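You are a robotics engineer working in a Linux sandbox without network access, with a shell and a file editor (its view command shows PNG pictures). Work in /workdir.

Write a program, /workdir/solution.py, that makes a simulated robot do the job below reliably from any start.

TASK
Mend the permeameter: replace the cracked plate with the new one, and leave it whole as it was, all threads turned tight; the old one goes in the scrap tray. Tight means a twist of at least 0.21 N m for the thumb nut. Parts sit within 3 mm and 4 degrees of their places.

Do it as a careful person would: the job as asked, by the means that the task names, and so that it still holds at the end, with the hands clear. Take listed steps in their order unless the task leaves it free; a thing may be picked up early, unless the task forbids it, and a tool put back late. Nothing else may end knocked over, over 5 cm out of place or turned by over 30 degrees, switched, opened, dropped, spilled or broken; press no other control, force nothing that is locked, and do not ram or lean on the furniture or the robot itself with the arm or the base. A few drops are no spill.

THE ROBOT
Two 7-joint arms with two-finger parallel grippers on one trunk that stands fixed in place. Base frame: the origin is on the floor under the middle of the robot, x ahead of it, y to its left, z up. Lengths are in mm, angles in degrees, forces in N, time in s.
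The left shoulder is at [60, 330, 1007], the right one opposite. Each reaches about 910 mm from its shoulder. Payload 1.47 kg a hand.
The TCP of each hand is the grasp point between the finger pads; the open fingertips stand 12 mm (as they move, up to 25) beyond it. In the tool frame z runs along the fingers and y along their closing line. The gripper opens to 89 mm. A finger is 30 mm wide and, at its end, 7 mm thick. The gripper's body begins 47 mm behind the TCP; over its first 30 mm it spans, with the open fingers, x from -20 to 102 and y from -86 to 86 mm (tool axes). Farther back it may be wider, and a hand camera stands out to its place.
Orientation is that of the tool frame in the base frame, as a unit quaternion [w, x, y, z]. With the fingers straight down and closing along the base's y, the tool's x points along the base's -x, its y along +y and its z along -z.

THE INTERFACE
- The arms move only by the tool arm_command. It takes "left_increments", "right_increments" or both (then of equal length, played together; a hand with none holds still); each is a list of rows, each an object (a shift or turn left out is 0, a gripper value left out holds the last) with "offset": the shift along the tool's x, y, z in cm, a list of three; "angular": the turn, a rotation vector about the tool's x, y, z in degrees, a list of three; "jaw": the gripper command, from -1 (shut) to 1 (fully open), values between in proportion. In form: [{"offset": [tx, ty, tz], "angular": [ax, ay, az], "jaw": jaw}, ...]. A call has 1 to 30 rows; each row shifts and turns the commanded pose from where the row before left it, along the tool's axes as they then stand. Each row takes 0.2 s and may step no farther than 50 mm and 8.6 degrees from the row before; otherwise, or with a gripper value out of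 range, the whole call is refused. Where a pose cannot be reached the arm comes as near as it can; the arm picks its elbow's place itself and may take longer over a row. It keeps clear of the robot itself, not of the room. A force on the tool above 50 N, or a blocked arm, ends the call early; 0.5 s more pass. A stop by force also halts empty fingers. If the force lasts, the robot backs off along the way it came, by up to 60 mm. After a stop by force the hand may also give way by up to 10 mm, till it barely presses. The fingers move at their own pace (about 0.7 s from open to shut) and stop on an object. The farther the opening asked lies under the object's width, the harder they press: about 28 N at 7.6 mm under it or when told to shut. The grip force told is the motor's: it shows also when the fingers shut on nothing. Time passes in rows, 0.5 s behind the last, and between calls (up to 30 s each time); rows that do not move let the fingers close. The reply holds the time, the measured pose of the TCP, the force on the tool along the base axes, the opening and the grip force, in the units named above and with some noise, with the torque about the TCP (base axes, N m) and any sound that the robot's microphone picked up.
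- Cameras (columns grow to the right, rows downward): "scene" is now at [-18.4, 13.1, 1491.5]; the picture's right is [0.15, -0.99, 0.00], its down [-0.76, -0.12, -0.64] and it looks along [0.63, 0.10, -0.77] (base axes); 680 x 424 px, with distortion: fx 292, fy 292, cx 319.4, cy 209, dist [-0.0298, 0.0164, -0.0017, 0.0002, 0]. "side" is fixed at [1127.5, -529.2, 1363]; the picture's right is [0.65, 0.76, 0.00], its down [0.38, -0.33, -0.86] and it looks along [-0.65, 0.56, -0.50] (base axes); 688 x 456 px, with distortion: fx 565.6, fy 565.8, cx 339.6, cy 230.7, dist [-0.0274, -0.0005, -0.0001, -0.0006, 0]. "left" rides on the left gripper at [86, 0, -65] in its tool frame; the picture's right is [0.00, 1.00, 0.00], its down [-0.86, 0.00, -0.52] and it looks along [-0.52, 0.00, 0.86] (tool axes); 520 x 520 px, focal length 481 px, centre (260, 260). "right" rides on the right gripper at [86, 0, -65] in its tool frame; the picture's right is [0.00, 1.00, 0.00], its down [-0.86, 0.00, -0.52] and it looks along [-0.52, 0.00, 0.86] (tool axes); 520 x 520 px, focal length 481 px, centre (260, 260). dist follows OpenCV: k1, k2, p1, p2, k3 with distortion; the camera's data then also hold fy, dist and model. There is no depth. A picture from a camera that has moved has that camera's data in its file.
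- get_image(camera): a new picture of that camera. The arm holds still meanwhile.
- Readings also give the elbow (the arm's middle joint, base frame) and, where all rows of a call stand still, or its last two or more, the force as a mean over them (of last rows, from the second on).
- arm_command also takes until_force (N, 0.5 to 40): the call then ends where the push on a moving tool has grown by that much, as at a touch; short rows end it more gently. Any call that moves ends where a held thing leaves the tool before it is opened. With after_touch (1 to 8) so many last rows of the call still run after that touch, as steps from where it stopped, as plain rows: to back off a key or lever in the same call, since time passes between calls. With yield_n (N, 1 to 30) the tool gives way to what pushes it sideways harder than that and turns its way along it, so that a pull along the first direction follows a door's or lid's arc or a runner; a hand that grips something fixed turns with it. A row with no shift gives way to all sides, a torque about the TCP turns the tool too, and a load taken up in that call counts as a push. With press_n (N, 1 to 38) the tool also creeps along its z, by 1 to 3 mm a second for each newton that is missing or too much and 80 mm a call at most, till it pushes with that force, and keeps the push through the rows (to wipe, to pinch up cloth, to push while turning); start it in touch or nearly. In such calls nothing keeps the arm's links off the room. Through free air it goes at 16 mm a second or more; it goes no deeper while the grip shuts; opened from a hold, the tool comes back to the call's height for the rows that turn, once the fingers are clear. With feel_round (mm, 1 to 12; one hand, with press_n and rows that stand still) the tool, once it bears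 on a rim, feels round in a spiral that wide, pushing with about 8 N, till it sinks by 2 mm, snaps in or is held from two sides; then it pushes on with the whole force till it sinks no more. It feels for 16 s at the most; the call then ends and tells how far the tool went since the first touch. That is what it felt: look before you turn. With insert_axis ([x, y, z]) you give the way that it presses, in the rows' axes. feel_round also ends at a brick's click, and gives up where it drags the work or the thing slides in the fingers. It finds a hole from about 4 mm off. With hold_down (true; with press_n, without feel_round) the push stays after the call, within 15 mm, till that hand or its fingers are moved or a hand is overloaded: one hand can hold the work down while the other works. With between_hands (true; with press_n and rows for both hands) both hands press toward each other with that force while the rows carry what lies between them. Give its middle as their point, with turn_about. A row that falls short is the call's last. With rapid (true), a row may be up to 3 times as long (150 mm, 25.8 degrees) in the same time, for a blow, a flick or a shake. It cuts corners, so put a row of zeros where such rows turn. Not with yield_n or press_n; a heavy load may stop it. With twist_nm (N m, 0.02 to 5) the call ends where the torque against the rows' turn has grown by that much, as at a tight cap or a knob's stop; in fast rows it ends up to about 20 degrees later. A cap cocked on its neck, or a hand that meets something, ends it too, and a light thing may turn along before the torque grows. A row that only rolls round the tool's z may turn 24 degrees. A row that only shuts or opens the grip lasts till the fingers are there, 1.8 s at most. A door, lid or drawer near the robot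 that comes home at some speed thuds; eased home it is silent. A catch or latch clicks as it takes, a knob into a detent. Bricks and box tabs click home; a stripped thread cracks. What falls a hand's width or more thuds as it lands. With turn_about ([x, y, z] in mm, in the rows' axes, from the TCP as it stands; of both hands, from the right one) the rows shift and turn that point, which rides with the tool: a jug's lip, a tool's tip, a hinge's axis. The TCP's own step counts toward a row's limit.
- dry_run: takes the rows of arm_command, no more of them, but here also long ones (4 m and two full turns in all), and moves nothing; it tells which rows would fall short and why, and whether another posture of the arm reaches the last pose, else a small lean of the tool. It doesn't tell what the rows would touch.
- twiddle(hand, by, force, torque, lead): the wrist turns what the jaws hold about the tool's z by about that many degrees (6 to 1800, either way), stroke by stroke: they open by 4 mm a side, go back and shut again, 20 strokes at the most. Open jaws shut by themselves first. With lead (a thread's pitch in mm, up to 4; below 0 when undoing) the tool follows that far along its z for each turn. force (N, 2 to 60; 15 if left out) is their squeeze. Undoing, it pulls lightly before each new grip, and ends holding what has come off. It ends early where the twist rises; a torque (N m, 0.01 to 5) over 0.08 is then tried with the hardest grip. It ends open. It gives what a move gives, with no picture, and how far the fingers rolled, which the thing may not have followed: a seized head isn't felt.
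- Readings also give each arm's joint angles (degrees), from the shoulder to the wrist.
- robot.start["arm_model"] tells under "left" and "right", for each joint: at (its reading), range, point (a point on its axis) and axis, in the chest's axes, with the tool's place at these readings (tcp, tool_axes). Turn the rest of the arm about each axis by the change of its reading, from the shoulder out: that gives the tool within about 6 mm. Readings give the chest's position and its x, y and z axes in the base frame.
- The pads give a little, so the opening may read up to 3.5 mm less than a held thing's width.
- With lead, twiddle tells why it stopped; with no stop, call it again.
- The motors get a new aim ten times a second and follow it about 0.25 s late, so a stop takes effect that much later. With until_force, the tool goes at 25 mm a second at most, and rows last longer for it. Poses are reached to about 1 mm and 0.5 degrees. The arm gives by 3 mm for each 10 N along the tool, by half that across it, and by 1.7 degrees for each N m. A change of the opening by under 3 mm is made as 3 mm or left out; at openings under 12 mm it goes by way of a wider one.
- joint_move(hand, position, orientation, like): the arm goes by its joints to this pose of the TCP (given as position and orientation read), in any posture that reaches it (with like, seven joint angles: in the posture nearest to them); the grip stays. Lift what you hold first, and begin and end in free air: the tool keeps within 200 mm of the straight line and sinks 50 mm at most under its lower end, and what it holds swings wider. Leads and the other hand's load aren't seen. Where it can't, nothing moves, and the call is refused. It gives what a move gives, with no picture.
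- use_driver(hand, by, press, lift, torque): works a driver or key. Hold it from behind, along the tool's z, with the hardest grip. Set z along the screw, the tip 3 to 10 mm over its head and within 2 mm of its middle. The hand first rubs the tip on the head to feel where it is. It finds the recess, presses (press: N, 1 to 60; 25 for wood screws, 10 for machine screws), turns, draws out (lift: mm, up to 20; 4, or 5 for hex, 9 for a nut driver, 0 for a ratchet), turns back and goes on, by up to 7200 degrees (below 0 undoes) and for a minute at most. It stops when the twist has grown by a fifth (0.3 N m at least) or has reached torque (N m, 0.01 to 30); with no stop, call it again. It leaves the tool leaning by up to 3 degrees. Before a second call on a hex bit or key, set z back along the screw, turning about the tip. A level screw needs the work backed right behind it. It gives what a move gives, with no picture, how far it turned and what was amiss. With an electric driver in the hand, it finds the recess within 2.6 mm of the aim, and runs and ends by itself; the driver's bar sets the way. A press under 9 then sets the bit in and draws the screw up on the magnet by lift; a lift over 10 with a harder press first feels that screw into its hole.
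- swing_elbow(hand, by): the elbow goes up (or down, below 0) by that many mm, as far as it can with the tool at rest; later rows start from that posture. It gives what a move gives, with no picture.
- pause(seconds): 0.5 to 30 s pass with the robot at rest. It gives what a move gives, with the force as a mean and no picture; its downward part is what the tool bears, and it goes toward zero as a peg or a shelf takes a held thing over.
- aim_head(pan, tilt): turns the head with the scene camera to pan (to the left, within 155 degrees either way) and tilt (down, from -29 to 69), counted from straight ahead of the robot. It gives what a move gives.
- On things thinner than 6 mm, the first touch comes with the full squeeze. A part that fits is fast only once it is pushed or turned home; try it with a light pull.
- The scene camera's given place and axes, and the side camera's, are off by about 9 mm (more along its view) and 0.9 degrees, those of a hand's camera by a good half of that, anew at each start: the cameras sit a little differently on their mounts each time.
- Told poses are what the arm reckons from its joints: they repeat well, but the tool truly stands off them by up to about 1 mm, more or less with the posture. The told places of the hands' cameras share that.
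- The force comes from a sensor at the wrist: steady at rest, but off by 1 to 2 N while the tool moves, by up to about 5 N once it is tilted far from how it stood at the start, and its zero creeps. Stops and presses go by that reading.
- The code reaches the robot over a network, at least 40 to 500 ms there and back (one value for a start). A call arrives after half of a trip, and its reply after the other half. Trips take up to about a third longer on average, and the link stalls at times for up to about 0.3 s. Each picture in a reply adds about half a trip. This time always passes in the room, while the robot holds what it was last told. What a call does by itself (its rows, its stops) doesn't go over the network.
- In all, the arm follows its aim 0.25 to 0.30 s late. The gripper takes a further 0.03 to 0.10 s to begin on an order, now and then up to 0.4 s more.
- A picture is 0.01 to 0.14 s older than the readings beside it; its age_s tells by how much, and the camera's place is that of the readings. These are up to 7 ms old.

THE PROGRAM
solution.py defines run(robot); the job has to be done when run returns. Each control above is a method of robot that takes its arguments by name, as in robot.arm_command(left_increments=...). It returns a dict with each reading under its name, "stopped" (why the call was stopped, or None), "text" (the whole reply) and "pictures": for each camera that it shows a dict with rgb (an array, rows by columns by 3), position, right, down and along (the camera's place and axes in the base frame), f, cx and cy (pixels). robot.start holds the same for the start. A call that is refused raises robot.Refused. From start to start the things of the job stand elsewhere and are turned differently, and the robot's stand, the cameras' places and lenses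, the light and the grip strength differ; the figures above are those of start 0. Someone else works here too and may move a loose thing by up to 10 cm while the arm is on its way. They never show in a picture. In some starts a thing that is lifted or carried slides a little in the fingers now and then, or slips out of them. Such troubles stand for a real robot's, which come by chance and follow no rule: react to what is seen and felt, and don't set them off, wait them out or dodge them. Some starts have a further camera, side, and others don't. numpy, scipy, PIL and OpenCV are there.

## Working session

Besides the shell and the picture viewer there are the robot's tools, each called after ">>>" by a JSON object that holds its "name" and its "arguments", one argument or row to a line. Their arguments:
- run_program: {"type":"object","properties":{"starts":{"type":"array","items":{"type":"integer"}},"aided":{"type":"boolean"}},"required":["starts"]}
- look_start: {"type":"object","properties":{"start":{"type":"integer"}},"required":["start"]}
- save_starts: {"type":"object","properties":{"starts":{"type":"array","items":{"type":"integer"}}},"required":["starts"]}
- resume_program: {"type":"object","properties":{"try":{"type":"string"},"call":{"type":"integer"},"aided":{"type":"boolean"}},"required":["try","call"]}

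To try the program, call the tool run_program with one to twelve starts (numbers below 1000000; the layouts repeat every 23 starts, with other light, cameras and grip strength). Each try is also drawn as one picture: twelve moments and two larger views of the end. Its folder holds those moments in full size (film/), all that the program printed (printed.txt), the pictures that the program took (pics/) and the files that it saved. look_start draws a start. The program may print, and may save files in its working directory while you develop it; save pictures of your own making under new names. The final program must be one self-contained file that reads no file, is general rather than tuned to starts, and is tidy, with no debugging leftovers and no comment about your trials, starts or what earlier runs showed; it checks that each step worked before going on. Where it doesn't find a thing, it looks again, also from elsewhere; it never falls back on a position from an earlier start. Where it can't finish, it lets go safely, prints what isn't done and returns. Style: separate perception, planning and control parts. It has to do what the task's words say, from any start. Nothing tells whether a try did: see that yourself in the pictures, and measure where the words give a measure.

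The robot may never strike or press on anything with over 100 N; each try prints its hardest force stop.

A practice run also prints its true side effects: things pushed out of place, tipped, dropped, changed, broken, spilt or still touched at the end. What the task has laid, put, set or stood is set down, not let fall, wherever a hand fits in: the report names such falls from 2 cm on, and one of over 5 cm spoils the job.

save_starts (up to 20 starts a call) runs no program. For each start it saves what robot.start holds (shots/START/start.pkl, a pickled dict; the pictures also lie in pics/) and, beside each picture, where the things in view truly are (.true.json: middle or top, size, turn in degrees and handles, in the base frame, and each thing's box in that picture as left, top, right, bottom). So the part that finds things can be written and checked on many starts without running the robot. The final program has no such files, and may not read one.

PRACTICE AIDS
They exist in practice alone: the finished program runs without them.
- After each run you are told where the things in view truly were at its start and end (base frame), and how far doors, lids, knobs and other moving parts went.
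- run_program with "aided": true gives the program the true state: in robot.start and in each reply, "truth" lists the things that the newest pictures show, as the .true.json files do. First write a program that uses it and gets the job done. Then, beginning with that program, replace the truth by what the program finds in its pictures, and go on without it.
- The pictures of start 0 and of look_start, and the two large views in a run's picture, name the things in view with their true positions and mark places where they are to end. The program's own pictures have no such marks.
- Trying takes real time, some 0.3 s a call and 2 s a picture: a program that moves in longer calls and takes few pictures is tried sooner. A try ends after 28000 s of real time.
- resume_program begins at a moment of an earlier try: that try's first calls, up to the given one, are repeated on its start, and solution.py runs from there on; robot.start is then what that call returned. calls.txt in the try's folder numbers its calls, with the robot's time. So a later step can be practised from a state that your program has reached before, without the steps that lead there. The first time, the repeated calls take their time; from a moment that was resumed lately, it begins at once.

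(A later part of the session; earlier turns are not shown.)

```bash
cd /workdir && cat src/p3_see.py
```

```text
# ======================================================================
# PERCEPTION
# ======================================================================

SEARCH_REACH = 130.0


def finger_boxes(opening):
    return [Prism(rectangle(34, 46, 0, sign * (opening / 2 + 22.5)), -50, fingertip(opening) + 1.5, "") for sign in (1, -1)]


def hidden(eye, points, prisms):
    """Which of the points the prisms hide from the eye; all in the prisms' frame."""
    rays = points - eye
    ends = 1 - 0.8 / np.linalg.norm(rays, axis=1)
    out = np.zeros(len(points), bool)
    for prism in prisms:
        if prism.high <= prism.low:
            continue
        normals, offsets = prism.faces
        rate = rays @ normals.T
        cut = (offsets - 0.3 - normals @ eye) / np.where(np.abs(rate) < 1e-9, 1e-9, rate)
        enter = np.where(rate < 0, cut, 0).max(1)
        leave = np.where(rate >= 0, cut, np.inf).min(1)
        out |= enter < np.minimum(leave, ends)
    return out


class Picture:
    """A picture with its camera. `screens` are (pose, prisms) known to stand in the view."""

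    def __init__(self, data, tcp=None, opening=None, mount=np.eye(4)):
        axes = Rotation.from_matrix(np.column_stack([data["right"], data["down"], data["along"]])).as_matrix()
        self.told, self.screens = pose(data["position"], axes), []
        if tcp is not None:
            self.tool = pose(tcp, axes @ CAMERA[:3, :3].T)
            self.told, self.screens = self.tool @ CAMERA, [(self.tool, finger_boxes(opening))]
        self.camera = self.told @ mount
        self.focal = np.array([data["f"], data.get("fy", data["f"])])
        self.centre = np.array([data["cx"], data["cy"]])
        self.distortion = np.array(data.get("dist", np.zeros(5)), float)
        self.rgb = cv2.GaussianBlur(np.float32(data["rgb"]), (0, 0), 0.7)
        self.tones = self._tones(cv2.GaussianBlur(self.rgb, (0, 0), 0.8))
        self.colours = {}
        self.grain = float(np.median(np.linalg.norm(self.rgb[:, 2:] - self.rgb[:, :-2], axis=2))) / 2

    @staticmethod
    def _tones(rgb):
        """Log brightness, red over green and red over blue, counted from the grey of the bench."""
        log = np.log(rgb + 4)
        tones = np.dstack([log.mean(2), log[..., 0] - log[..., 1], log[..., 0] - log[..., 2]])
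        sample = tones[::3, ::3].reshape(-1, 3)
        grey = sample[np.abs(sample[:, 1:]).max(1) < 0.3]
        if len(grey) < 100:
            grey = sample
        grey = grey[grey[:, 0] > np.percentile(grey[:, 0], 70) - 0.5]
        return tones - np.median(grey, 0)

    def project(self, points):
        local = apply(inverse(self.camera), points)
        x, y = np.moveaxis(local[..., :2] / np.maximum(local[..., 2:], 1.0), -1, 0)
        k1, k2, p1, p2, k3 = self.distortion
        r2 = np.minimum(x * x + y * y, 4.0)
        gain = 1 + r2 * (k1 + r2 * (k2 + r2 * k3))
        bent = np.stack([x * gain + 2 * p1 * x * y + p2 * (r2 + 2 * x * x), y * gain + p1 * (r2 + 2 * y * y) + 2 * p2 * x * y], -1)
        return bent * self.focal + self.centre

    def shows(self, points, margin=3):
        pixels = self.project(points)
        out = np.all((pixels >= margin) & (pixels <= np.array(self.rgb.shape[1::-1]) - 1 - margin), axis=1)
        for place, prisms in self.screens:
            back = inverse(place)
            out[out] = ~hidden(apply(back, self.camera[:3, 3]), apply(back, points[out]), prisms)
        return out

    @staticmethod
    def sample(layer, pixels):
        return cv2.remap(layer, np.float32(pixels), None, cv2.INTER_LINEAR, borderMode=cv2.BORDER_REPLICATE)

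    def colour(self, name):
        """How much each pixel looks like the named colour, from 0 to 1."""
        if name in self.colours:
            return self.colours[name]
        light, red, warm = np.moveaxis(self.tones, -1, 0)

        def above(value, limit, width):
            return np.clip((value - limit) / width + 0.5, 0, 1)

        self.colours[name] = np.float32({
            "blue": lambda: above(-warm, 0.5, 0.3),
            "red": lambda: above(red, 0.62, 0.2),
            "brown": lambda: above(warm, 0.33, 0.15) * above(-red, -0.55, 0.1),
            "black": lambda: above(-light, 0.55, 0.3) * above(-np.abs(warm), -0.3, 0.15),
            "white": lambda: above(light, 0.1, 0.25) * above(warm, 0.07, 0.08) * above(-warm, -0.32, 0.1),
        }[name]())
        return self.colours[name]


def along_outline(outline, spacing):
    """Points along a closed outline with their unit tangents."""
    sides = np.roll(outline, -1, 0) - outline
    lengths = np.linalg.norm(sides, axis=1)
    counts = np.maximum(1, np.round(lengths / spacing)).astype(int)
    index = np.repeat(np.arange(len(outline)), counts)
    share = np.concatenate([(np.arange(n) + 0.5) / n for n in counts])
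    return outline[index] + share[:, None] * sides[index], (sides / lengths[:, None])[index]


def visible_edges(picture, shape, place, rough=False):
    """Points and tangents, in the part's frame, of the edges that the picture should show.

    If `rough`, only the outline of what has the part's colour.
    """
    eye = apply(inverse(place), picture.camera[:3, 3])
    pixel = np.linalg.norm(eye - shape.level * UP) / picture.focal[0]
    points, tangents = [np.zeros((0, 3))], [np.zeros((0, 3))]
    for prism in shape.prisms:
        wanted = prism.edges if not rough else "tsb" if "c" in prism.edges else ""
        flat, along = along_outline(prism.outline, 6 * pixel)
        scale = (prism.high - prism.low) / (pixel * np.linalg.norm(eye - prism.high * UP))
        wall = scale * np.sum((eye[:2] - flat) * along[:, ::-1] * [1, -1], 1)
        for name, level, keep in (("t", prism.high, (wall <= 0.5) | (wall > (np.inf if rough else 4))), ("b", prism.low, wall > 0.5)):
            if name in wanted:
                points.append(np.column_stack([flat[keep], np.full(keep.sum(), level)]))
                tangents.append(np.column_stack([along[keep], np.zeros(keep.sum())]))
        middle = prism.outline.mean(0) - eye[:2]
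        angle = wrap(np.degrees(np.arctan2(*(prism.outline - eye[:2]).T[::-1])) - bearing(middle))
        count = int(scale * np.linalg.norm(middle) / 6)
        if "s" in wanted and count and np.ptp(angle) < 150:
            levels = prism.low + (np.arange(count) + 0.5) / count * (prism.high - prism.low)
            for corner, sign in ((angle.argmin(), 1), (angle.argmax(), -1)):
                points.append(np.column_stack([np.tile(prism.outline[corner], (count, 1)), levels]))
                tangents.append(np.tile(sign * UP, (count, 1)))
    points, tangents = np.vstack(points), np.vstack(tangents)
    keep = picture.shows(apply(place, points)) & ~hidden(eye, points, shape.prisms)
    return points[keep], tangents[keep]


def edge_offsets(picture, pixels, normals, window, colour=None):
    """Along each outward normal: the way to the likeliest edge within about `window` pixels, and its weight.

    With a colour, only a place where that colour ends counts as an edge.
    """
    steps = np.arange(-np.ceil(2 * window) - 2, np.ceil(2 * window) + 3)
    line = pixels[:, None] + steps[:, None] * normals[:, None]
    across = (normals[:, ::-1] * [1, -1])[:, None]
    layer = picture.colour(colour) if colour else picture.rgb
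    profile = np.mean([picture.sample(layer, line + k * across) for k in (-1.2, 0, 1.2)], 0)
    drop = (profile[:, :-2] - profile[:, 2:]) / 2
    slope, floor = (drop, 0.05) if colour else (np.linalg.norm(drop, axis=2), 1.0 + 1.5 * picture.grain)
    before, peak, after, steps = slope[:, :-2], slope[:, 1:-1], slope[:, 2:], steps[2:-2]
    merit = (peak >= before) * (peak > after) * np.sqrt(np.maximum(peak - floor, 0)) * np.exp(-0.5 * (steps / window) ** 2)
    best = np.arange(len(pixels)), merit.argmax(1)
    bend = np.minimum(before[best] - 2 * peak[best] + after[best], -1e-6)
    offset = steps[best[1]] + np.clip(0.5 * (before[best] - after[best]) / bend, -0.5, 0.5)
    return offset, (merit[best] > 0) * np.clip((peak[best] - floor) / (2 * floor), 0, 1)


def twist(vector):
    return pose(vector[:3], rot(vector[3:]))


@dataclass
class Fit:
    place: np.ndarray
    mount: np.ndarray
    support: float      # the share of the model's edges that were found where they should be
    edges: int


def fit_edges(pictures, shape, guess, spread, mount_spread=np.zeros(6), rough=False):
    """Shift the part (and, if allowed, the camera on its mount) till its edges lie on those of the pictures.

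    The spreads say how far each of x, y, z and the three turns may be off, in the part's or camera's axes.
    A rough guess is first drawn to the outline of the part's colour.
    """
    prior = 1 / np.maximum(np.r_[spread, mount_spread], 1e-4) ** 2
    state, found, total = np.zeros(12), 0, 0
    mount = inverse(pictures[0].told) @ pictures[0].camera
    rounds = [(w, shape.colour) for w in (20, 14, 10, 6, 4)] if rough else [(6, None), (4, None)]
    for window, colour in rounds + [(w, None) for w in (3, 2.5, 2, 1.5, 1.2, 1.2)]:
        normal, pull = np.diag(prior), -prior * state
        place, found, total = guess @ twist(state[:6]), 0, 0
        for picture in pictures:
            picture.camera = picture.told @ mount @ twist(state[6:])
            points, tangents = visible_edges(picture, shape, place, bool(colour))
            if not len(points):
                continue
            world = apply(place, points)
            pixels = picture.project(world)
            normals = (picture.project(apply(place, points + 0.1 * tangents)) - pixels)[:, ::-1] * [-1, 1]
            normals /= np.maximum(np.linalg.norm(normals, axis=1, keepdims=True), 1e-9)
            offset, weight = edge_offsets(picture, pixels, normals, window, colour)
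            found, total = found + np.sum((weight > 0) * (np.abs(offset) < 1.5)), total + len(points)
            local = apply(inverse(picture.camera), world)
            by_camera = np.column_stack([normals, -np.sum(normals * local[:, :2], 1) / local[:, 2]]) * picture.focal[0] / local[:, 2:]
            by_part = by_camera @ picture.camera[:3, :3].T @ place[:3, :3]
            slopes = np.hstack([by_part, np.radians(np.cross(points, by_part)), -by_camera, -np.radians(np.cross(local, by_camera))])
            weight = weight / (1 + (offset / (0.7 * window)) ** 2) / (16 if colour else 4)
            normal, pull = normal + slopes.T @ (weight[:, None] * slopes), pull + slopes.T @ (weight * offset)
        state += np.linalg.solve(normal, pull)
    return Fit(guess @ twist(state[:6]), mount @ twist(state[6:]), found / max(total, 1), total)


def level_grid(middle, reach, step, z):
    """Points of a level square, indexed [y, x]."""
    offsets = np.arange(-reach, reach + step / 2, step)
    x, y = np.meshgrid(middle[0] + offsets, middle[1] + offsets)
    return np.dstack([x, y, np.full_like(x, z)])


def stamp(outline, yaw, step, grow=0.0):
    """A turned outline, grown by a margin, as a mask on a grid."""
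    half = int((np.linalg.norm(outline, axis=1).max() + 14) / step) + 1
    corners = outline @ rot(yaw * UP)[:2, :2].T / step + half
    mask = cv2.fillPoly(np.zeros((2 * half + 1,) * 2, np.uint8), [np.int32(np.round(corners * 16))], 1, shift=4)
    return ndimage.distance_transform_edt(mask == 0) * step <= grow


def blobs(picture, shape, floor, middle, reach, count=3):
    """The likeliest places of a part standing at height `floor`, by the colour and outline of its face."""
    step = max(2.0, reach / 100)
    grid = level_grid(middle, reach + 80, step, floor + shape.level)
    seen = np.float32(picture.shows(grid.reshape(-1, 3)).reshape(grid.shape[:2]))
    colour = picture.sample(picture.colour(shape.colour), picture.project(grid)) * seen

    def mean_over(mask):
        kernel = np.float32(mask) / mask.sum()
        share = cv2.filter2D(seen, -1, kernel, borderType=cv2.BORDER_CONSTANT)
        return cv2.filter2D(colour, -1, kernel, borderType=cv2.BORDER_CONSTANT) / np.maximum(share, 0.2), share

    yaws = np.arange(0, 180, 7.5) if shape.period == 180 else [0.0]
    scores = []
    for yaw in yaws:
        inside, share = mean_over(stamp(shape.face, yaw, step))
        around, _ = mean_over(stamp(shape.face, yaw, step, 12) & ~stamp(shape.face, yaw, step, 2))
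        scores.append((inside - around) * np.clip(share / 0.7, 0, 1))
    best, turn = np.max(scores, 0), np.argmax(scores, 0)
    best[np.linalg.norm(grid[..., :2] - middle[:2], axis=2) > reach] = 0
    found = []
    while len(found) < count and best.max() > 0.25:
        cell = np.unravel_index(best.argmax(), best.shape)
        found.append((float(best[cell]), upright(grid[cell] - shape.level * UP, yaws[turn[cell]])))
        best[np.linalg.norm(grid - grid[cell], axis=2) < 1.5 * np.linalg.norm(shape.face, axis=1).min()] = 0
    return found


def purity(picture, shape, place):
    """How much of the part's visible face has the part's colour."""
    flat = np.vstack([along_outline(shape.face, 4.0)[0] * scale for scale in (0.5, 0.65, 0.8)])
    points = np.column_stack([flat, np.full(len(flat), shape.level)])
    eye = apply(inverse(place), picture.camera[:3, 3])
    points = apply(place, points[picture.shows(apply(place, points)) & ~hidden(eye, points, shape.prisms)])
    if len(points) < 8:
        return 0.0
    return float(picture.sample(picture.colour(shape.colour), picture.project(points)[None]).mean())


def best_fit(picture, shape, guesses, spread, rough=False):
    """The best of the fits from several guesses, or None if none has both the edges and the colour."""
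    if shape is NUT:
        guesses = [guess @ upright((0, 0, 0), turn) for guess in guesses for turn in (0, 17, 34)]
    fits = [fit_edges([picture], shape, guess, spread, rough=rough) for guess in guesses]
    fits = [fit for fit in fits if fit.edges >= 30 and fit.support > 0.62 and purity(picture, shape, fit.place) > 0.55]
    return max(fits, key=lambda fit: fit.support, default=None)


def find(picture, shape, expected, reach, depth=0.3):
    """Where an upright part stands, within `reach` of where it is expected; None if it is not seen.

    `depth` is how far its height may seem to be off.
    """
    spread = [6, 6, depth, 0, 0, 10 if shape.period else 0]
    fit = best_fit(picture, shape, [expected], spread)
    if fit is None or fit.support < 0.85:
        fits = [fit]
        for _, place in blobs(picture, shape, expected[2, 3], expected[:3, 3], reach):
            hidden_turn = shape.period == 180 and len(shape.face) == len(BASE.face)
            turns = np.arange(0, 180, 10) if hidden_turn else [0]
            fits.append(best_fit(picture, shape, [place @ upright((0, 0, 0), turn) for turn in turns], spread, True))
        fit = max((f for f in fits if f), key=lambda f: f.support - span(f.place[:3, 3], expected[:3, 3]) / 1000, default=None)
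    if fit is None:
        return None
    turn = wrap(yaw_of(fit.place) - yaw_of(expected), shape.period) if shape.period else 0.0
    return upright(fit.place[:3, 3], yaw_of(expected) + turn)


def find_whole(picture, shape, expected, reach):
    """As `find`, but only if most of the thing is in the picture."""
    place = find(picture, shape, expected, reach)
    rim = np.column_stack([shape.face, np.full(len(shape.face), shape.level)])
    return place if place is not None and picture.shows(apply(place, rim)).mean() > 0.7 else None


def find_cell(picture, stacks, expected):
    """Where the cell stands, if it is seen with one of these stacks of parts on it."""
    fit = fit_edges([picture], cell_shape(stacks[0]), expected, [3, 3, 0, 0, 0, 3])
    if fit.edges >= 50 and fit.support > 0.75:
        return fit.place
    places = (find(picture, cell_shape(stack), expected, SEARCH_REACH) for stack in stacks)
    return next((place for place in places if place is not None), None)


def find_on_cell(picture, part, seat):
    """The pose of a part that lies on the cell, be it seated or caught higher up; None if it is not there."""
    spread = [3, 3, 3, 3, 3, 10 if part.shape.period else 0]
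    fit = best_fit(picture, part.shape, [seat], spread)
    if fit is None or fit.support < 0.8:
        rises = np.linspace(0, part.entry - part.seat[2], 5)
        fits = [fit, best_fit(picture, part.shape, [shifted(seat, rise * UP) for rise in rises], [8, 8, 4, 8, 8, spread[5]], True)]
        fit = max((f for f in fits if f), key=lambda f: f.support, default=None)
    return None if fit is None else fit.place


def find_in_hand(picture, shape, held):
    """A gripped part's pose in the tool's axes, given how it was thought to sit; None if it is not made out.

    The pads leave it free only to slide between them and to tip about their closing line.
    """
    guess, yaw = picture.tool @ held, {HEAD.period: 2, NUT.period: 10}.get(shape.period, 0)
    fit = best_fit(picture, shape, [guess], [3, 1.5, 2, 0, 4, yaw])
    if fit is None or fit.support < 0.75:
        guesses = [guess @ pose((0, 0, z), rot([0, tip, 0])) for z in (0, -6) for tip in (-14, 0, 14)]
        fits = [fit, best_fit(picture, shape, guesses, [6, 1.5, 4, 0, 8, yaw], True)]
        fit = max((f for f in fits if f), key=lambda f: f.support, default=None)
    if fit is None:
        return None
    change = inverse(guess) @ fit.place
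    tip = np.degrees(np.arctan2(change[0, 2], change[2, 2]))
    if abs(tip) < 2.5:
        level = guess @ upright(change[:3, 3], yaw_of(change))
        change, tip = inverse(guess) @ fit_edges([picture], shape, level, [3, 1.5, 2, 0, 0, yaw]).place, 0.0
    return held @ pose(change[:3, 3], rot([0, tip, 0])) @ upright((0, 0, 0), yaw_of(change) if shape is HEAD else 0.0)


def calibrate(pictures, places, shape):
    """The camera's true seat on the hand, and the part's pose, from views all round and what each of them found."""
    rows = [np.hstack([np.eye(3), -picture.told[:3, :3]]) for picture in pictures] + [np.eye(6)[3:] / 20]
    values = [apply(place, shape.level * UP) for place in places] + [np.zeros(3)]
    solution = np.linalg.lstsq(np.vstack(rows), np.concatenate(values), rcond=None)[0]
    for picture in pictures:
        picture.camera = picture.told @ pose(solution[3:])
    yaw = yaw_of(places[0]) + np.mean([wrap(yaw_of(place) - yaw_of(places[0]), 180) for place in places])
    return fit_edges(pictures, shape, upright(solution[:3] - shape.level * UP, yaw), [4, 4, 4, 0, 0, 3],
                     [4, 4, 6, 0.6, 0.6, 0.6], rough=True)


def plain_votes(picture, grid, start):
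    """+1 where the picture shows bare top joined to the cells marked `start`, -1 where it shows anything else."""
    pixels = picture.project(grid)
    seen = picture.shows(grid.reshape(-1, 3)).reshape(grid.shape[:2])
    smooth = cv2.GaussianBlur(picture.tones, (0, 0), max(1.0, picture.focal[0] / 240)) * [1, 3, 3]
    slope = np.sqrt(sum(np.sum(np.gradient(smooth, axis=k) ** 2, 2) for k in (0, 1)))
    slope = picture.sample(cv2.dilate(np.float32(slope), np.ones((3, 3))), pixels)
    tones = picture.sample(np.float32(smooth), pixels)
    if not np.any(seen & start):
        return np.zeros(grid.shape[:2])
    like = np.abs(tones - np.median(tones[seen & start], 0)).max(2) < 0.33
    plain = ndimage.binary_opening(seen & like & (slope < 0.006 + 2.2 * np.median(slope[seen & start])), iterations=2)
    labels, _ = ndimage.label(plain)
    joined = np.isin(labels, labels[plain & start])
    return np.where(joined, 1.0, -1.0) * ndimage.binary_erosion(seen, iterations=3)
```

```bash
cd /workdir && cat src/p4_plan.py src/p5_control.py
```

```text
# ======================================================================
# PLANNING
# ======================================================================

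TRAVEL_HEIGHT = 172.0       # of the TCP over the bench: anything carried then clears the cell
ROLLS = (180, 160, 200, 140, 220, 120, 240, 100, 260, 80, 280, 60, 300)     # at 180 the hand's camera points outward
LEANS = tuple(range(0, 34, 2))
MAP_STEP = 4.0


def azimuth(side, point):
    return bearing(point - SHOULDER[side])


def slack(side, tool):
    """How far the arm is from its full stretch at this pose."""
    axis = tool[:3, 2]
    arm = tool[:3, 3] - WRIST_BACK * axis - SHOULDER[side]
    along = arm @ axis
    return ARM_LENGTH - np.hypot(along, np.linalg.norm(arm - along * axis) - WRIST_ASIDE)


def in_reach(side, tool, pivot):
    """The pose, leaned outward about a point by as much as the arm needs to reach it."""
    for _ in range(40):
        if slack(side, tool) < 5:
            tool = turned_about(tool, pivot, lean_toward(azimuth(side, pivot), 1.0))
    return tool


def aloft(side, tool, level):
    """The pose, raised to travel over a bench at this level."""
    tool = at_height(tool, max(level + TRAVEL_HEIGHT, tool[2, 3]))
    return in_reach(side, tool, tool[:3, 3])


def view_pose(side, target, level, distance, roll, pitch=0.0, aside=0.0):
    """A pose from which the hand's camera looks at a point, or a little aside of it; None if there is none."""
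    yaw = azimuth(side, target) + roll
    turn = tool_pose((0, 0, 0), yaw, lean_toward(yaw, pitch))
    for away in np.arange(distance, distance + 130, 10):
        tool = in_reach(side, shifted(turn, target - apply(turn @ CAMERA, [aside, 0, away])), target)
        if tool[2, 3] > level + TRAVEL_HEIGHT - 10:
            return tool if slack(side, tool) >= 5 and tilt_of(tool) < 36 else None
    return None


def views_all_round(side, target, level, backward):
    views = [(50, 220, 0, 30), (115, 190, 12, -30), (180, 230, -8, 0), (245, 190, 12, 30), (310, 220, -8, -30)]
    tools = [view_pose(side, target, level, distance, roll, pitch, aside) for roll, distance, pitch, aside in views]
    return [tool for tool in tools[::-1 if backward else 1] if tool is not None]


def nominal_hold(part, lean=0.0):
    """The part's pose in the tool's axes, when gripped with the fingers leaning about their closing line."""
    tool, tip = tool_pose((0, 0, 0), 0.0, lean_toward(180, lean)), fingertip(part.width)
    pinch, lowest = apply(tool, [[-min(0.4 * lean, 8), 0, tip], [-15, 0, tip]])
    return inverse(shifted(tool, [-pinch[0], 0, part.tips - lowest[2]]))


def tipped(held, lean):
    """The hold with which a plate is leaned further than it was gripped, its lower edge on the floor."""
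    return held @ inverse(turned_about(np.eye(4), [27, 0, 0], lean_toward(180, lean)))


def tool_for(side, held, point, roll):
    """The tool's pose when the part that it holds stands at a point."""
    return upright(point, azimuth(side, point) + roll) @ inverse(held)


def rolls_along(side, place):
    """The rolls at which the pads are parallel to a thing's long side, the easiest first."""
    roll = (yaw_of(place) - azimuth(side, place[:3, 3])) % 180
    return sorted((r for r in (roll, roll + 180) if 40 <= r <= 320), key=lambda r: abs(r - 180))


def lean_needed(side, part, point):
    fits = (lean for lean in LEANS if slack(side, tool_for(side, nominal_hold(part, lean), point, 180)) >= 7)
    return next(fits, np.inf)


def nut_slack(side, cell):
    """The arm's slack where it has to lift the farther nut straight off its post."""
    return min(slack(side, tool_pose(apply(cell, [x, 0, POST_TOP + 35]), 0.0)) for x in (-POST_X, POST_X))


def drawn_near(side, cell):
    """The place to which the cell has to be slid for this arm to work on it."""
    while nut_slack(side, cell) < 20:
        cell = shifted(cell, -direction(azimuth(side, cell[:3, 3])))
    return cell


def gaps(points, solids):
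    """How far each point is from the solids, given as (pose, prisms), or from the room below them."""
    least = np.full(len(points), np.inf)
    for place, prisms in solids:
        local = apply(inverse(place), points)
        for normals, offsets in (prism.faces for prism in prisms):
            least = np.minimum(least, (local @ normals[:-1].T - offsets[:-1]).max(1))
    return least


class Bench:
    """What is known of the bench and of the things on it."""

    def __init__(self):
        self.nuts = [Part("thumb nut", NUT, 31, 3.0, (x, 0, 93), POST_TOP) for x in (POST_X, -POST_X)]
        self.head = Part("head", HEAD, 32, 12.5, (0, 0, 71), POST_TOP)
        self.ring = Part("soil ring", RING, 54, 16.0, (0, 0, 31), PIN_TOP)
        self.old_plate = Part("cracked plate", OLD_PLATE, 54, 1.5, (0, 0, GASKET_TOP), PIN_TOP)
        self.new_plate = Part("new plate", NEW_PLATE, 54, 1.5, (0, 0, GASKET_TOP), PIN_TOP)
        self.tray = Part("scrap tray", TRAY)
        self.stack = [self.old_plate, self.ring, self.head, *self.nuts]     # what is on the base, from the bottom up
        self.loose = [self.new_plate, self.tray]                            # what stands on the bench
        self.cell = Part("cell", cell_shape(self.stack, untouched=True))
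        self.level = USUAL_BENCH_HEIGHT
        self.grid = self.room = self.headroom = None

    def seat_of(self, part):
        return self.cell.place @ pose(part.seat)

    def others(self, *but):
        return [(part.place, part.shape.prisms) for part in self.loose if part not in but and part.place is not None]

    def solids(self, *but):
        return [(self.cell.place, CELL_BULK)] + self.others(*but)

    def chart(self, close_ups, overview):
        """Map the bare top, and whatever else stands on it, from pictures taken round the cell."""
        self.grid = level_grid(self.cell.place[:3, 3], 560, MAP_STEP, self.level)
        apart = gaps(self.grid.reshape(-1, 3), self.solids()).reshape(self.grid.shape[:2])
        start = (apart > 15) & (np.linalg.norm(self.grid - self.cell.place[:3, 3], axis=2) < 110)
        for picture in (*close_ups, overview):
            picture.screens += [(self.cell.place, self.cell.shape.prisms)] + self.others()
        near = sum(plain_votes(picture, self.grid, start) for picture in close_ups)
        votes = near + 0.5 * plain_votes(overview, self.grid, start)
        bare = (votes > 0) & ndimage.binary_dilation(near > 0, iterations=3)
        strange = ndimage.binary_opening((votes < 0) & (apart > 35) & np.maximum.accumulate(bare, axis=1), iterations=7)
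        self.room = ndimage.distance_transform_edt(bare) * MAP_STEP
        self.headroom = (ndimage.distance_transform_edt(~strange) - ndimage.distance_transform_edt(strange)) * MAP_STEP

    def read(self, layer, points):
        cells = (points[:, :2] - self.grid[0, 0, :2]) / MAP_STEP
        return ndimage.map_coordinates(layer, cells.T[::-1], order=1)

    def rule_out(self, point):
        self.room = np.minimum(self.room, np.maximum(np.linalg.norm(self.grid - point, axis=2) - 30, 0))

    def clearance(self, tool, part, solids):
        """Room round the open hand. Unknown things are taken to rise steeply; they count against a pose but don't forbid it."""
        points = apply(tool, hand_points(part.opening))
        unknown = np.min(self.read(self.headroom, points) + 0.5 * (points[:, 2] - self.level))
        return min(gaps(points, solids).min(), max(unknown, 1.0))

    def plan_reach(self, side, part, holds, point, rolls, solids):
        """The first hold and pose in reach with room for the hand, else the roomiest; None if there is none."""
        best, most = None, 0.0
        for held, roll in itertools.product(holds, rolls):
            tool = tool_for(side, held, point, roll)
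            room = self.clearance(tool, part, solids) if slack(side, tool) >= 6 else 0.0
            if room >= 8:
                return held, tool
            if room > most:
                best, most = (held, tool), room
        return best

    def plan_grip(self, side, part, leans):
        rolls = rolls_along(side, part.place) if part.shape is HEAD else ROLLS
        return self.plan_reach(side, part, [nominal_hold(part, lean) for lean in leans], part.place[:3, 3], rolls, self.solids(part))

    def plan_scrap(self, side, held):
        point = apply(self.tray.place, TRAY_FLOOR * UP)
        solids = self.solids(self.tray) + [(self.tray.place, TRAY_WALLS)]
        return self.plan_reach(side, self.old_plate, [tipped(held, lean) for lean in LEANS[:8]], point, ROLLS, solids)

    def plan_cell(self, side, held, point):
        """In the cell the fingers pass between the pins, across the line of the posts."""
        roll = rolls_along(side, self.cell.place)[0]
        return upright(point, azimuth(side, self.cell.place[:3, 3]) + roll) @ inverse(held)

    def plan_parking(self, side, part, held, taker):
        """A pose at which to set a held part down on bare top, where the taker's arm can grip it from straight above."""
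        points = self.grid[::2, ::2][self.room[::2, ::2] > 25]
        far = {name: np.linalg.norm(points[:, :2] - shoulder[:2], axis=1) for name, shoulder in SHOULDER.items()}
        shared = np.maximum(*far.values())
        cost = np.linalg.norm(points - self.cell.place[:3, 3], axis=1) + 3 * np.maximum(760 - shared if taker == side else shared - 680, 0)
        solids, rim = self.solids(part), along_outline(part.shape.face, 10.0)[0]
        rim, radius = np.column_stack([rim, np.ones(len(rim))]), np.linalg.norm(rim, axis=1).min()
        holds = [tipped(held, lean) for lean in LEANS[:5]] if part.thin else [held]
        for apart, margin in ((40, 30), (30, 20), (20, 10)):
            good = (gaps(points, solids) > radius + apart) & (self.read(self.room, points) > radius + margin)
            good &= (far[taker] > 380) & (far[taker] < 700) & (far[side] < 800)
            for hold, point in itertools.product(holds, points[good][np.argsort(cost[good])]):
                for roll in ROLLS[:9]:
                    tool = tool_for(side, hold, point, roll)
                    outline = apply(upright(point, azimuth(side, point) + roll), rim)
                    if (slack(side, tool) >= 12 and self.read(self.room, outline).min() >= margin
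                            and gaps(outline, solids).min() >= apart and self.clearance(tool, part, solids) >= apart / 2):
                        return tool, point
        return None
# ======================================================================
# CONTROL
# ======================================================================

TOUCH = 3.5         # N
TIGHT = 0.32        # N m, half as much again as is asked


class Mishap(Exception):
    """A step did not go as it should; it can be tried again."""


class Link:
    """The robot, with its latest readings."""

    def __init__(self, robot):
        self.robot, self.readings = robot, robot.start

    def call(self, name, **arguments):
        try:
            self.readings = getattr(self.robot, name)(**arguments)
        except self.robot.Refused as refusal:
            raise Mishap(f"the robot refused: {refusal}") from refusal
        return self.readings

    def picture(self, camera):
        return self.robot.get_image(camera=camera)["pictures"][camera]

    def look_from_head(self, pan):
        self.call("aim_head", pan=pan, tilt=48)
        return Picture(self.picture("scene"))


class Hand:
    """One arm with its gripper and camera. `load` is the part in its fingers and `held` that part's pose there."""

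    def __init__(self, link, side, bench):
        self.link, self.side, self.bench = link, side, bench
        self.aim, self.resting = self.pose, False
        self.mount, self.calibrated = np.eye(4), False
        self.load, self.held, self.hold_seen = None, None, False

    def read(self, name):
        return np.array(self.link.readings[f"{self.side}_{name}"], float)

    @property
    def pose(self):
        w, x, y, z = self.read("orientation")
        return pose(self.read("position"), Rotation.from_quat([x, y, z, w]).as_matrix())

    @property
    def roll(self):
        return 180 + self.read("joint angles")[6] * (1 if self.side == "left" else -1)

    @property
    def opening(self):
        return float(self.read("grip_width"))

    def grips(self, part):
        return part.width - 5 < self.opening < part.width + 3 and self.read("gripper_force") > 5

    def play(self, rows, **options):
        """Run the rows; tells why they were stopped, if they were."""
        self.resting = False
        for first in range(0, len(rows), 30):
            batch = rows[first:first + 30]
            reply = self.link.call("arm_command", **{f"{self.side}_increments": batch}, **options)
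            short = "out of reach" in reply["text"]
            for row in batch:
                self.aim = self.aim @ pose(10 * np.array(row.get("offset", [0, 0, 0])), rot(row.get("angular", [0, 0, 0])))
            if reply["stopped"] or short or "press_n" in options:
                self.aim = self.pose
            if self.load and not self.grips(self.load):
                lost = self.let_go()
                raise Mishap(f"the {lost.name} slipped out of the fingers")
            if short:
                raise Mishap("a pose was out of reach")
            if reply["stopped"]:
                return reply["stopped"]
        return None

    def rows_to(self, target, step):
        """A straight way to a pose, turning the way round that keeps the wrist off its limit."""
        start = here = self.aim
        (yaw0, swing0), (yaw1, swing1) = yaw_and_swing(start), yaw_and_swing(target)
        now, then = azimuth(self.side, start[:3, 3]) + self.roll, azimuth(self.side, target[:3, 3])
        yaw0, yaw1 = now + wrap(yaw0 - now), then + (yaw1 - then) % 360
        shift = target[:3, 3] - start[:3, 3]
        if abs(wrap(yaw1 - yaw0)) < 3 and np.linalg.norm(shift[:2]) < 10:
            yaw1 = yaw0 + wrap(yaw1 - yaw0)
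        count = int(max(np.linalg.norm(shift) / step, np.hypot(yaw1 - yaw0, np.linalg.norm(swing1 - swing0)) / 8)) + 1
        rows = []
        for t in np.arange(1, count + 1) / count:
            there = tool_pose(start[:3, 3] + t * shift, yaw0 + t * (yaw1 - yaw0), swing0 + t * (swing1 - swing0))
            change, here = inverse(here) @ there, there
            rows.append({"offset": (change[:3, 3] / 10).tolist(), "angular": rotvec(change[:3, :3]).tolist()})
        return rows

    def move(self, target, step=30.0):
        stopped = self.play(self.rows_to(target, step))
        if stopped:
            raise Mishap(f"the arm was stopped: {stopped}")

    def feel(self, target, step=1.0, force=TOUCH):
        """Move toward a pose; tells whether something was touched on the way."""
        return self.play(self.rows_to(target, step), until_force=force) is not None

    def approach(self, target):
        if self.feel(target, 4.0, TOUCH + 1.5):
            raise Mishap("something is in the hand's way")

    def trim(self, target):
        """Take out what the arm has fallen short of a pose."""
        for _ in range(4):
            self.play([{}])
            self.aim = self.pose
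            error = inverse(self.aim) @ target
            if np.linalg.norm(error[:2, 3]) < 0.35 and abs(error[2, 3]) < 0.7 and np.linalg.norm(rotvec(error[:3, :3])) < 0.4:
                break
            self.move(target)
        self.aim = target

    def rise(self):
        if self.aim[2, 3] < self.bench.level + TRAVEL_HEIGHT - 12:
            self.move(aloft(self.side, self.aim, self.bench.level), 20.0)

    def hover(self, target):
        self.rise()
        self.move(aloft(self.side, target, self.bench.level))

    def rest(self):
        """Stand by, up and to the side, out of the other arm's way and of the head's view."""
        if not self.resting:
            point = SHOULDER[self.side] + [270, np.copysign(100, SHOULDER[self.side][1]), 113]
            self.hover(tool_pose(point, azimuth(self.side, point) + np.clip(self.roll, 60, 300)))
            self.resting = True

    def jaws(self, opening):
        self.play([{"jaw": float(np.clip(2 * opening / WIDE_OPEN - 1, -1, 1))}])

    def shut_on(self, part):
        self.jaws(part.width - 15)
        if not self.grips(part):
            raise Mishap(f"the fingers closed to {self.opening:.0f} mm, not on the {part.name}")

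    def let_go(self):
        """Open the fingers; the part is then thought to stand where it was held."""
        part, self.load = self.load, None
        place = self.pose @ self.held
        part.place = at_height(upright(place[:3, 3], yaw_of(place)), self.bench.level)
        self.bench.loose.append(part)
        self.jaws(part.opening)
        return part

    def look(self):
        self.play([{}])
        picture = Picture(self.link.picture(self.side), self.pose[:3, 3], self.opening, self.mount)
        if self.load:
            held = find_in_hand(picture, self.load.shape, self.held)
            self.held, self.hold_seen = (self.held, False) if held is None else (held, True)
            picture.screens.append((picture.tool @ self.held, self.load.shape.prisms))
        return picture

    def touch_down(self, tool, margin):
        """Come down gently on what should be met at this pose; tells how far above it that was."""
        self.approach(shifted(tool, margin * UP))
        if not self.feel(shifted(tool, -margin * UP)):
            raise Mishap("there was nothing to be felt below")
        self.play([{}])
        self.aim = self.pose
        return self.aim[2, 3] - tool[2, 3]

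    def grasp(self, part, tool, floor):
        """Grip a part from above. A thin one is gripped at a height felt from the floor beside it."""
        if part.thin:
            low = part.tips + floor + (fingertip(part.width) - fingertip(part.opening)) * abs(tool[2, 2])
            error = self.touch_down(shifted(tool, -low * UP), 5.0)
            if error > 4:
                raise Mishap(f"the fingers came down on something beside the {part.name}")
            tool = shifted(tool, error * UP)
            self.move(tool)
        else:
            self.approach(tool)
        self.trim(tool)
        self.shut_on(part)

    def twiddle(self, seated, by, **options):
        """Turn a nut, on the axis of the pose in which it is gripped when seated; tells why it stopped."""
        height = np.clip(self.pose[2, 3], seated[2, 3], seated[2, 3] + THREAD_TRAVEL + 2)
        if not self.load:
            self.trim(tool_pose([*seated[:2, 3], height], yaw_and_swing(self.pose)[0]))
        reply = self.link.call("twiddle", hand=self.side, by=by, lead=float(np.copysign(PITCH, by)), **options)
        self.aim = self.pose
        return reply["stopped"] or ""
```

```bash
cd /workdir && cat src/p6_job.py
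```

```text
# ======================================================================
# THE JOB
# ======================================================================

TRIES = 6


class Job:
    """The steps of the repair. Each goes by what is seen, so that it can be begun again after a mishap."""

    def __init__(self, robot):
        self.link, self.bench = Link(robot), Bench()
        self.hands = {side: Hand(self.link, side, self.bench) for side in SHOULDER}
        self.main = self.active = self.hands["left"]    # the hand that works on the cell, and the one now at work
        self.home = None                                # where the cell is to stand at the end

    def steps(self):
        bench = self.bench
        return ([("find the cell, the new plate and the scrap tray", self.survey, ()),
                 ("slide the cell within reach", self.draw_near, ())]
                + [(f"take off the {part.name}", self.take_off, (part,)) for part in (*bench.nuts, bench.head, bench.ring)]
                + [("put the cracked plate in the scrap tray", self.scrap, (bench.old_plate,))]
                + [(f"put on the {part.name}", self.put_on, (part,)) for part in (bench.new_plate, bench.ring, bench.head, *bench.nuts)]
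                + [("make sure that the thumb nut is tight", self.tighten, (nut,)) for nut in bench.nuts]
                + [("leave the cell where it stood", self.put_back, ())])

    def attempt(self, step, *parts):
        for done in range(TRIES):
            try:
                if done:
                    self.recover(*parts)
                step(*parts)
                return True
            except Mishap as mishap:
                print(f"  {mishap}")
        return False

    def recover(self, part=None):
        """Empty the hand, and see whether the part has ended up on the cell or on the bench."""
        hand = self.active
        hand.aim = hand.pose
        if hand.load:
            hand.rise()
            hand.look()
            self.park(hand)
        elif hand.read("gripper_force") > 5:
            hand.jaws(hand.opening + 14)
        hand.rise()
        if part and (part in self.bench.stack or span(part.place[:3, 3], self.bench.cell.place[:3, 3]) < SEARCH_REACH):
            self.inspect(part)

    def stand_down(self):
        self.attempt(self.recover)
        for hand in self.hands.values():
            self.attempt(hand.rest)

    def use(self, hand):
        if hand is not self.active:
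            self.active.rest()
            self.active = hand
        return hand

    def hand_for(self, part, point):
        """The hand to work at a point: the main one, unless the other has to lean much less."""
        return min(self.hands.values(), key=lambda hand: (lean_needed(hand.side, part, point) + 10 * (hand is not self.main),
                                                          span(point, SHOULDER[hand.side])))

    # ------------------------------------------------------------------ looking

    def clues(self, part):
        """Rough places for a thing: where it was, then from the head's camera, then from high over the bench."""
        bench, middle = self.bench, np.array([650.0, 0.0, self.bench.level])
        if part.place is not None:
            yield part.place
        for pan in (0, 25, -25):
            self.active.rest()
            picture = self.link.look_from_head(pan)
            picture.screens += bench.others(part)
            yield from (place for _, place in blobs(picture, part.shape, bench.level, middle, 500))
        for side, heading in itertools.product(SHOULDER, (-20, 10, -45)):
            point = at_height(pose(SHOULDER[side] + 650 * direction(heading if side == "left" else -heading)), bench.level)[:3, 3]
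            picture = self.view(self.hands[side], view_pose(side, point, bench.level, 400, 180), part)
            yield from (place for _, place in blobs(picture, part.shape, bench.level, point, 300))

    def view(self, hand, tool, sought):
        """A picture from over the bench, in which the other known things are marked."""
        self.use(hand).hover(tool)
        picture = hand.look()
        picture.screens += self.bench.others(sought)
        if sought is not self.bench.cell and self.main.calibrated:
            picture.screens.append((self.bench.cell.place, cell_shape(self.bench.stack).prisms))
        return picture

    def sight(self, hand, picture, part, expected):
        """Note where the picture shows a thing on the bench; tells whether it does."""
        place = find(picture, part.shape, at_height(expected, self.bench.level), SEARCH_REACH, 0.3 if hand.calibrated else 12)
        if place is not None:
            part.place = at_height(place, self.bench.level)
        return place is not None

    def search(self, part):
        for clue in self.clues(part):
            point = apply(at_height(clue, self.bench.level), part.shape.level * UP)
            hand = min(self.hands.values(), key=lambda h: span(point, SHOULDER[h.side]) - 100 * h.calibrated)
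            for distance, roll in ((320, 180), (380, 120), (380, 240)) if clue is part.place else ((300, 180),):
                tool = view_pose(hand.side, point, self.bench.level, distance, roll)
                if tool is not None and self.sight(hand, self.view(hand, tool, part), part, clue):
                    return
        raise Mishap(f"the {part.name} is nowhere to be seen")

    def calibrate(self, hand, part):
        """Find how the camera sits on the hand, by looking at a thing from all round; gives the pictures."""
        pictures, places, hand.mount = [], [], np.eye(4)
        for tool in views_all_round(hand.side, apply(part.place, part.shape.level * UP), self.bench.level, hand.roll > 180):
            picture = self.view(hand, tool, part)
            place = find(picture, part.shape, part.place, 60, 12)
            if place is not None:
                pictures.append(picture)
                places.append(place)
        fit = calibrate(pictures, places, part.shape) if len(pictures) >= 3 else None
        if fit is None or fit.support < 0.8:
            self.search(part)
            raise Mishap(f"the views of the {part.name} did not agree")
        hand.mount, part.place, hand.calibrated = fit.mount, fit.place, True
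        return pictures

    def correct_height(self, hand, part, error):
        """What the camera took for a thing's height was low by this much; so the camera sits higher on the hand."""
        hand.mount = inverse(CAMERA) @ shifted(CAMERA @ hand.mount, [0, 0, -error])
        part.place = shifted(part.place, error * UP)

    def over_seat(self, part):
        """Hover over a part's seat and take the cell's place anew; gives the picture."""
        bench, hand = self.bench, self.use(self.main)
        others = [p for p in bench.stack if p is not part]
        stacks = [others] if hand.load else [others + [part], others][::1 if part in bench.stack else -1]
        for _ in range(3):
            hand.hover(bench.plan_cell(hand.side, nominal_hold(part), bench.seat_of(part)[:3, 3]))
            picture = hand.look()
            picture.screens += bench.others(part)
            before, place = bench.cell.place, find_cell(picture, stacks, bench.cell.place)
            if place is None and hand.load:
                raise Mishap("the cell could not be made out")
            if place is None:
                bench.cell.shape = cell_shape(stacks[0])
                self.search(bench.cell)
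                self.use(hand)
            else:
                bench.cell.place = at_height(place, bench.level)
            if span(bench.cell.place[:3, 3], before[:3, 3]) > 15:
                self.home = bench.cell.place @ inverse(before) @ self.home
            elif place is not None:
                picture.screens.append((bench.cell.place, cell_shape(others).prisms))
                return picture
        raise Mishap("the cell could not be made out")

    def inspect(self, part):
        """See whether a part is on the cell, and note it; tells whether it sits in its seat."""
        bench, picture = self.bench, self.over_seat(part)
        place = find_on_cell(picture, part, bench.seat_of(part))
        here, there = (bench.loose, bench.stack) if place is None else (bench.stack, bench.loose)
        if part in there:
            there.remove(part)
            here.append(part)
        if place is None:
            part.place = bench.cell.place if part.place is None else part.place
            return False
        part.place, error = place, inverse(bench.seat_of(part)) @ place
        return np.linalg.norm(error[:2, 3]) < 2.2 and abs(error[2, 3]) < 2.2 and tilt_of(error) < 3

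    # ------------------------------------------------------------------ moving things about the bench

    def pick(self, hand, part, leans):
        """Grip a part on the bench and lift it, looking at it from high up and again from close by."""
        bench = self.bench
        if not hand.calibrated:
            self.calibrate(hand, part)
            self.correct_height(hand, part, bench.level - part.place[2, 3])
        hand.jaws(part.opening)
        looks = 0
        for _ in range(7):
            plan = bench.plan_grip(hand.side, part, leans)
            if plan is None:
                raise Mishap(f"the {part.name} lies where this hand can't grip it")
            held, tool = plan
            if looks == 2:
                hand.grasp(part, tool, 0.0)
                bench.loose.remove(part)
                hand.load, hand.held = part, held
                hand.move(shifted(hand.aim, 12 * UP), 4.0)
                hand.rise()
                return
            if looks == 0:
                picture = self.view(hand, tool, part)
            else:
                hand.hover(tool)
                hand.move(shifted(tool, 55 * UP), 20.0)
                picture = hand.look()
                picture.screens += bench.others(part) + [(bench.cell.place, cell_shape(bench.stack).prisms)]
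            before = part.place
            if not self.sight(hand, picture, part, before):
                self.search(part)
                self.use(hand)
            looks = looks + 1 if span(before[:3, 3], part.place[:3, 3]) < (30, 6)[looks] else 0
        raise Mishap(f"the {part.name} does not stay where it is seen")

    def set_down(self, hand, tool):
        """Lower the held part till it stands, let go, and see that it is there."""
        hand.hover(tool)
        hand.move(shifted(tool, 55 * UP), 20.0)
        if hand.touch_down(tool, 7.0 if hand.hold_seen else 16.0) > 6 and hand.hold_seen:
            raise Mishap(f"the {hand.load.name} came down on something")
        part = hand.let_go()
        hand.move(shifted(hand.aim, 20 * UP), 8.0)
        hand.rise()
        return part

    def park(self, hand, taker=None):
        plan = self.bench.plan_parking(hand.side, hand.load, hand.held, (taker or hand).side)
        if plan is None:
            raise Mishap(f"there is no room to put the {hand.load.name} down")
        try:
            self.set_down(hand, plan[0])
        except Mishap:
            self.bench.rule_out(plan[1])
            raise

    def fetch(self, hand, part, leans):
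        """Get a part from the bench into this hand; one that is too far for that is first put down nearer."""
        if self.bench.plan_grip(hand.side, part, leans) is None:
            helper = self.use(self.hand_for(part, part.place[:3, 3]))
            self.pick(helper, part, LEANS)
            helper.look()
            self.park(helper, hand)
        self.pick(self.use(hand), part, leans)

    # ------------------------------------------------------------------ work on the cell

    def grip_on_cell(self, part):
        """The pose in which to grip a part where it was last seen on the cell."""
        return self.bench.plan_cell(self.main.side, nominal_hold(part), part.place[:3, 3])

    def slide(self, goal):
        """Slide the whole cell by the bar of its head, taking a little of its weight."""
        bench, hand = self.bench, self.main
        if not self.inspect(bench.head):
            raise Mishap("the head is not in its seat")
        hand.jaws(bench.head.opening)
        hand.grasp(bench.head, self.grip_on_cell(bench.head), 0.0)
        end = goal @ inverse(bench.cell.place) @ hand.aim
        hand.move(shifted(hand.aim, 2.5 * UP), 1.0)
        hand.move(shifted(end, 2.5 * UP), 2.0)
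        hand.move(end, 1.0)
        hand.jaws(bench.head.opening)
        bench.cell.place = goal
        self.inspect(bench.head)

    def unscrew(self, nut):
        hand, seated = self.main, self.bench.plan_cell(self.main.side, nominal_hold(nut), self.bench.seat_of(nut)[:3, 3])
        hand.approach(self.grip_on_cell(nut))
        for _ in range(5):
            if "come off" in hand.twiddle(seated, -720, force=25, torque=0.8):
                return
        raise Mishap("the thumb nut has not come off its thread")

    def screw_home(self, nut):
        hand, seated = self.main, self.bench.plan_cell(self.main.side, nominal_hold(nut), self.bench.seat_of(nut)[:3, 3])
        for _ in range(5):
            stopped = hand.twiddle(seated, 720, force=15, torque=TIGHT)
            if stopped:
                break
        hand.jaws(nut.opening)
        if not self.inspect(nut):
            raise Mishap("the thumb nut has not gone all the way down")
        if "torque asked" not in stopped:
            raise Mishap("the thumb nut is not tight yet")

    def take_out(self, part):
        """Lift a part off the cell, straight up till it is clear of what guides it."""
        bench, hand = self.bench, self.use(self.main)
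        hand.jaws(part.opening)
        self.inspect(part)
        if part not in bench.stack:
            raise Mishap(f"the {part.name} is not on the cell")
        height = part.place[2, 3] - bench.level
        if part.shape is NUT:
            self.unscrew(part)
            height = part.seat[2] + THREAD_TRAVEL
        else:
            hand.grasp(part, self.grip_on_cell(part), BASE_TOP - height)
        gripped = hand.aim
        clear = bench.plan_cell(hand.side, nominal_hold(part), bench.level * UP + (part.entry + 4) * UP)
        if hand.feel(at_height(gripped, max(clear[2, 3], gripped[2, 3])), 2.0, 10.0) and hand.grips(part):
            hand.move(gripped, 2.0)
            raise Mishap(f"the {part.name} sticks")
        bench.stack.remove(part)
        hand.load, hand.held = part, nominal_hold(part)
        hand.rise()
        hand.look()

    def insert(self, part):
        """Lower the held part into its seat; a nut only as far as the start of its thread."""
        bench, hand = self.bench, self.main
        self.over_seat(part)
        if not hand.hold_seen or tilt_of(hand.held) > 2:
            raise Mishap(f"the {part.name} sits askew in the fingers")
        seat = shifted(bench.seat_of(part), THREAD_TRAVEL * UP * (part.shape is NUT))
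        tool = bench.plan_cell(hand.side, hand.held, seat[:3, 3])
        above = shifted(tool, (bench.level + part.entry + 4 - seat[2, 3]) * UP)
        hand.approach(above)
        hand.trim(above)
        if not hand.feel(shifted(tool, 3 * UP), 1.5):
            hand.feel(shifted(tool, -4 * UP))
        if hand.pose[2, 3] > tool[2, 3] + 2.5:
            hand.play([{}] * 5, press_n=8, feel_round=3)
            if hand.pose[2, 3] > tool[2, 3] + 2.5:
                hand.feel(shifted(tool, -4 * UP))
        if hand.pose[2, 3] > tool[2, 3] + 2.5:
            raise Mishap(f"the {part.name} does not go down into its seat")
        bench.loose.remove(hand.let_go())
        bench.stack.append(part)

    # ------------------------------------------------------------------ the steps

    def survey(self):
        bench, cell = self.bench, self.bench.cell
        for hand in self.hands.values():
            if not hand.resting:
                hand.move(aloft(hand.side, hand.aim, SHOULDER[hand.side][2] - 80))
                hand.rest()
        overview, middle = self.link.look_from_head(0), np.array([650.0, 0.0, bench.level])
        rough = {part: next(iter(blobs(overview, part.shape, bench.level, middle, 500)), (0, None)) for part in (cell, *bench.loose)}
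        if cell.place is None:
            cell.place = rough[cell][1]
            self.search(cell)
        self.main = max(self.hands.values(), key=lambda hand: nut_slack(hand.side, cell.place))
        hand = self.use(self.main)
        hand.jaws(WIDE_OPEN)
        pictures = self.calibrate(hand, cell)
        hand.jaws(bench.head.opening)
        tool = bench.plan_cell(hand.side, nominal_hold(bench.head), apply(cell.place, bench.head.seat))
        tool = at_height(tool, cell.place[2, 3] + bench.head.seat[2] + HEAD_DISC_TOP + fingertip(hand.opening))
        hand.hover(tool)
        error = hand.touch_down(tool, 6.0)
        hand.rise()
        if abs(error) > 4.5:
            raise Mishap("the cell is not as high as it seemed")
        self.correct_height(hand, cell, error)
        bench.level, self.home = cell.place[2, 3], cell.place
        for picture in pictures:
            picture.camera = picture.told @ hand.mount
        if rough[cell][1] is not None and span(rough[cell][1][:3, 3], cell.place[:3, 3]) < 80:
            overview.camera = overview.told = shifted(overview.camera, cell.place[:3, 3] - rough[cell][1][:3, 3])
        for part in bench.loose:
            found = [find_whole(picture, part.shape, cell.place, 400) for picture in pictures]
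            found += [place for score, place in blobs(overview, part.shape, bench.level, middle, 500, 1) if score > 0.6]
            part.place = next((at_height(place, bench.level) for place in found if place is not None), None)
            if part.place is None:
                self.search(part)
        bench.chart(pictures, overview)

    def draw_near(self):
        if nut_slack(self.main.side, self.bench.cell.place) < 7:
            self.slide(drawn_near(self.main.side, self.bench.cell.place))
            if nut_slack(self.main.side, self.bench.cell.place) < 7:
                raise Mishap("the cell is still too far off")

    def take_off(self, part):
        if part in self.bench.stack:
            self.take_out(part)
            self.park(self.main)

    def scrap(self, plate):
        bench = self.bench
        point = bench.tray.place[:3, 3]
        hand = self.hand_for(plate, point)
        lean = lean_needed(hand.side, plate, point)
        if plate in bench.stack:
            self.take_out(plate)
            if hand is not self.main or lean > 12:
                self.park(self.main, hand)
        if not hand.load:
            self.fetch(hand, plate, [angle for angle in LEANS if angle >= min(lean, LEANS[-1])])
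        over = tool_for(hand.side, hand.held, point, 180)
        if not self.sight(hand, self.view(hand, over, bench.tray), bench.tray, bench.tray.place):
            self.park(hand)
            self.search(bench.tray)
            raise Mishap("the scrap tray was not where it had been")
        plan = bench.plan_scrap(hand.side, hand.held)
        if plan is None:
            raise Mishap("the scrap tray is out of this hand's reach")
        self.set_down(hand, plan[1])
        place = find(hand.look(), plate.shape, shifted(plate.place, TRAY_FLOOR * UP), SEARCH_REACH, 1.0)
        if place is not None and np.any(np.abs(apply(inverse(bench.tray.place), place[:3, 3])[:2]) > [50, 32]):
            raise Mishap("the cracked plate is not in the scrap tray")
        bench.loose.remove(plate)

    def put_on(self, part):
        if part in self.bench.stack:
            if part.shape is NUT:
                return self.tighten(part)
            if self.inspect(part):
                return None
            self.take_off(part)
        self.fetch(self.main, part, [0])
        self.insert(part)
        if part.shape is NUT:
            self.screw_home(part)
        elif not self.inspect(part):
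            raise Mishap(f"the {part.name} does not sit in its seat")

    def tighten(self, nut):
        hand = self.use(self.main)
        hand.jaws(nut.opening)
        self.inspect(nut)
        if nut not in self.bench.stack:
            raise Mishap("the thumb nut is not on its post")
        hand.approach(self.grip_on_cell(nut))
        self.screw_home(nut)

    def put_back(self):
        error = inverse(self.home) @ self.bench.cell.place
        if np.linalg.norm(error[:3, 3]) > 2.5 or abs(yaw_of(error)) > 3:
            self.slide(self.home)


def run(robot):
    job = Job(robot)
    steps = job.steps()
    while steps:
        what, step, parts = steps[0]
        print(what)
        if not job.attempt(step, *parts):
            break
        steps.pop(0)
    job.stand_down()
    print("Not done: " + "; ".join(what for what, _, _ in steps) if steps else "The permeameter is mended.")
```

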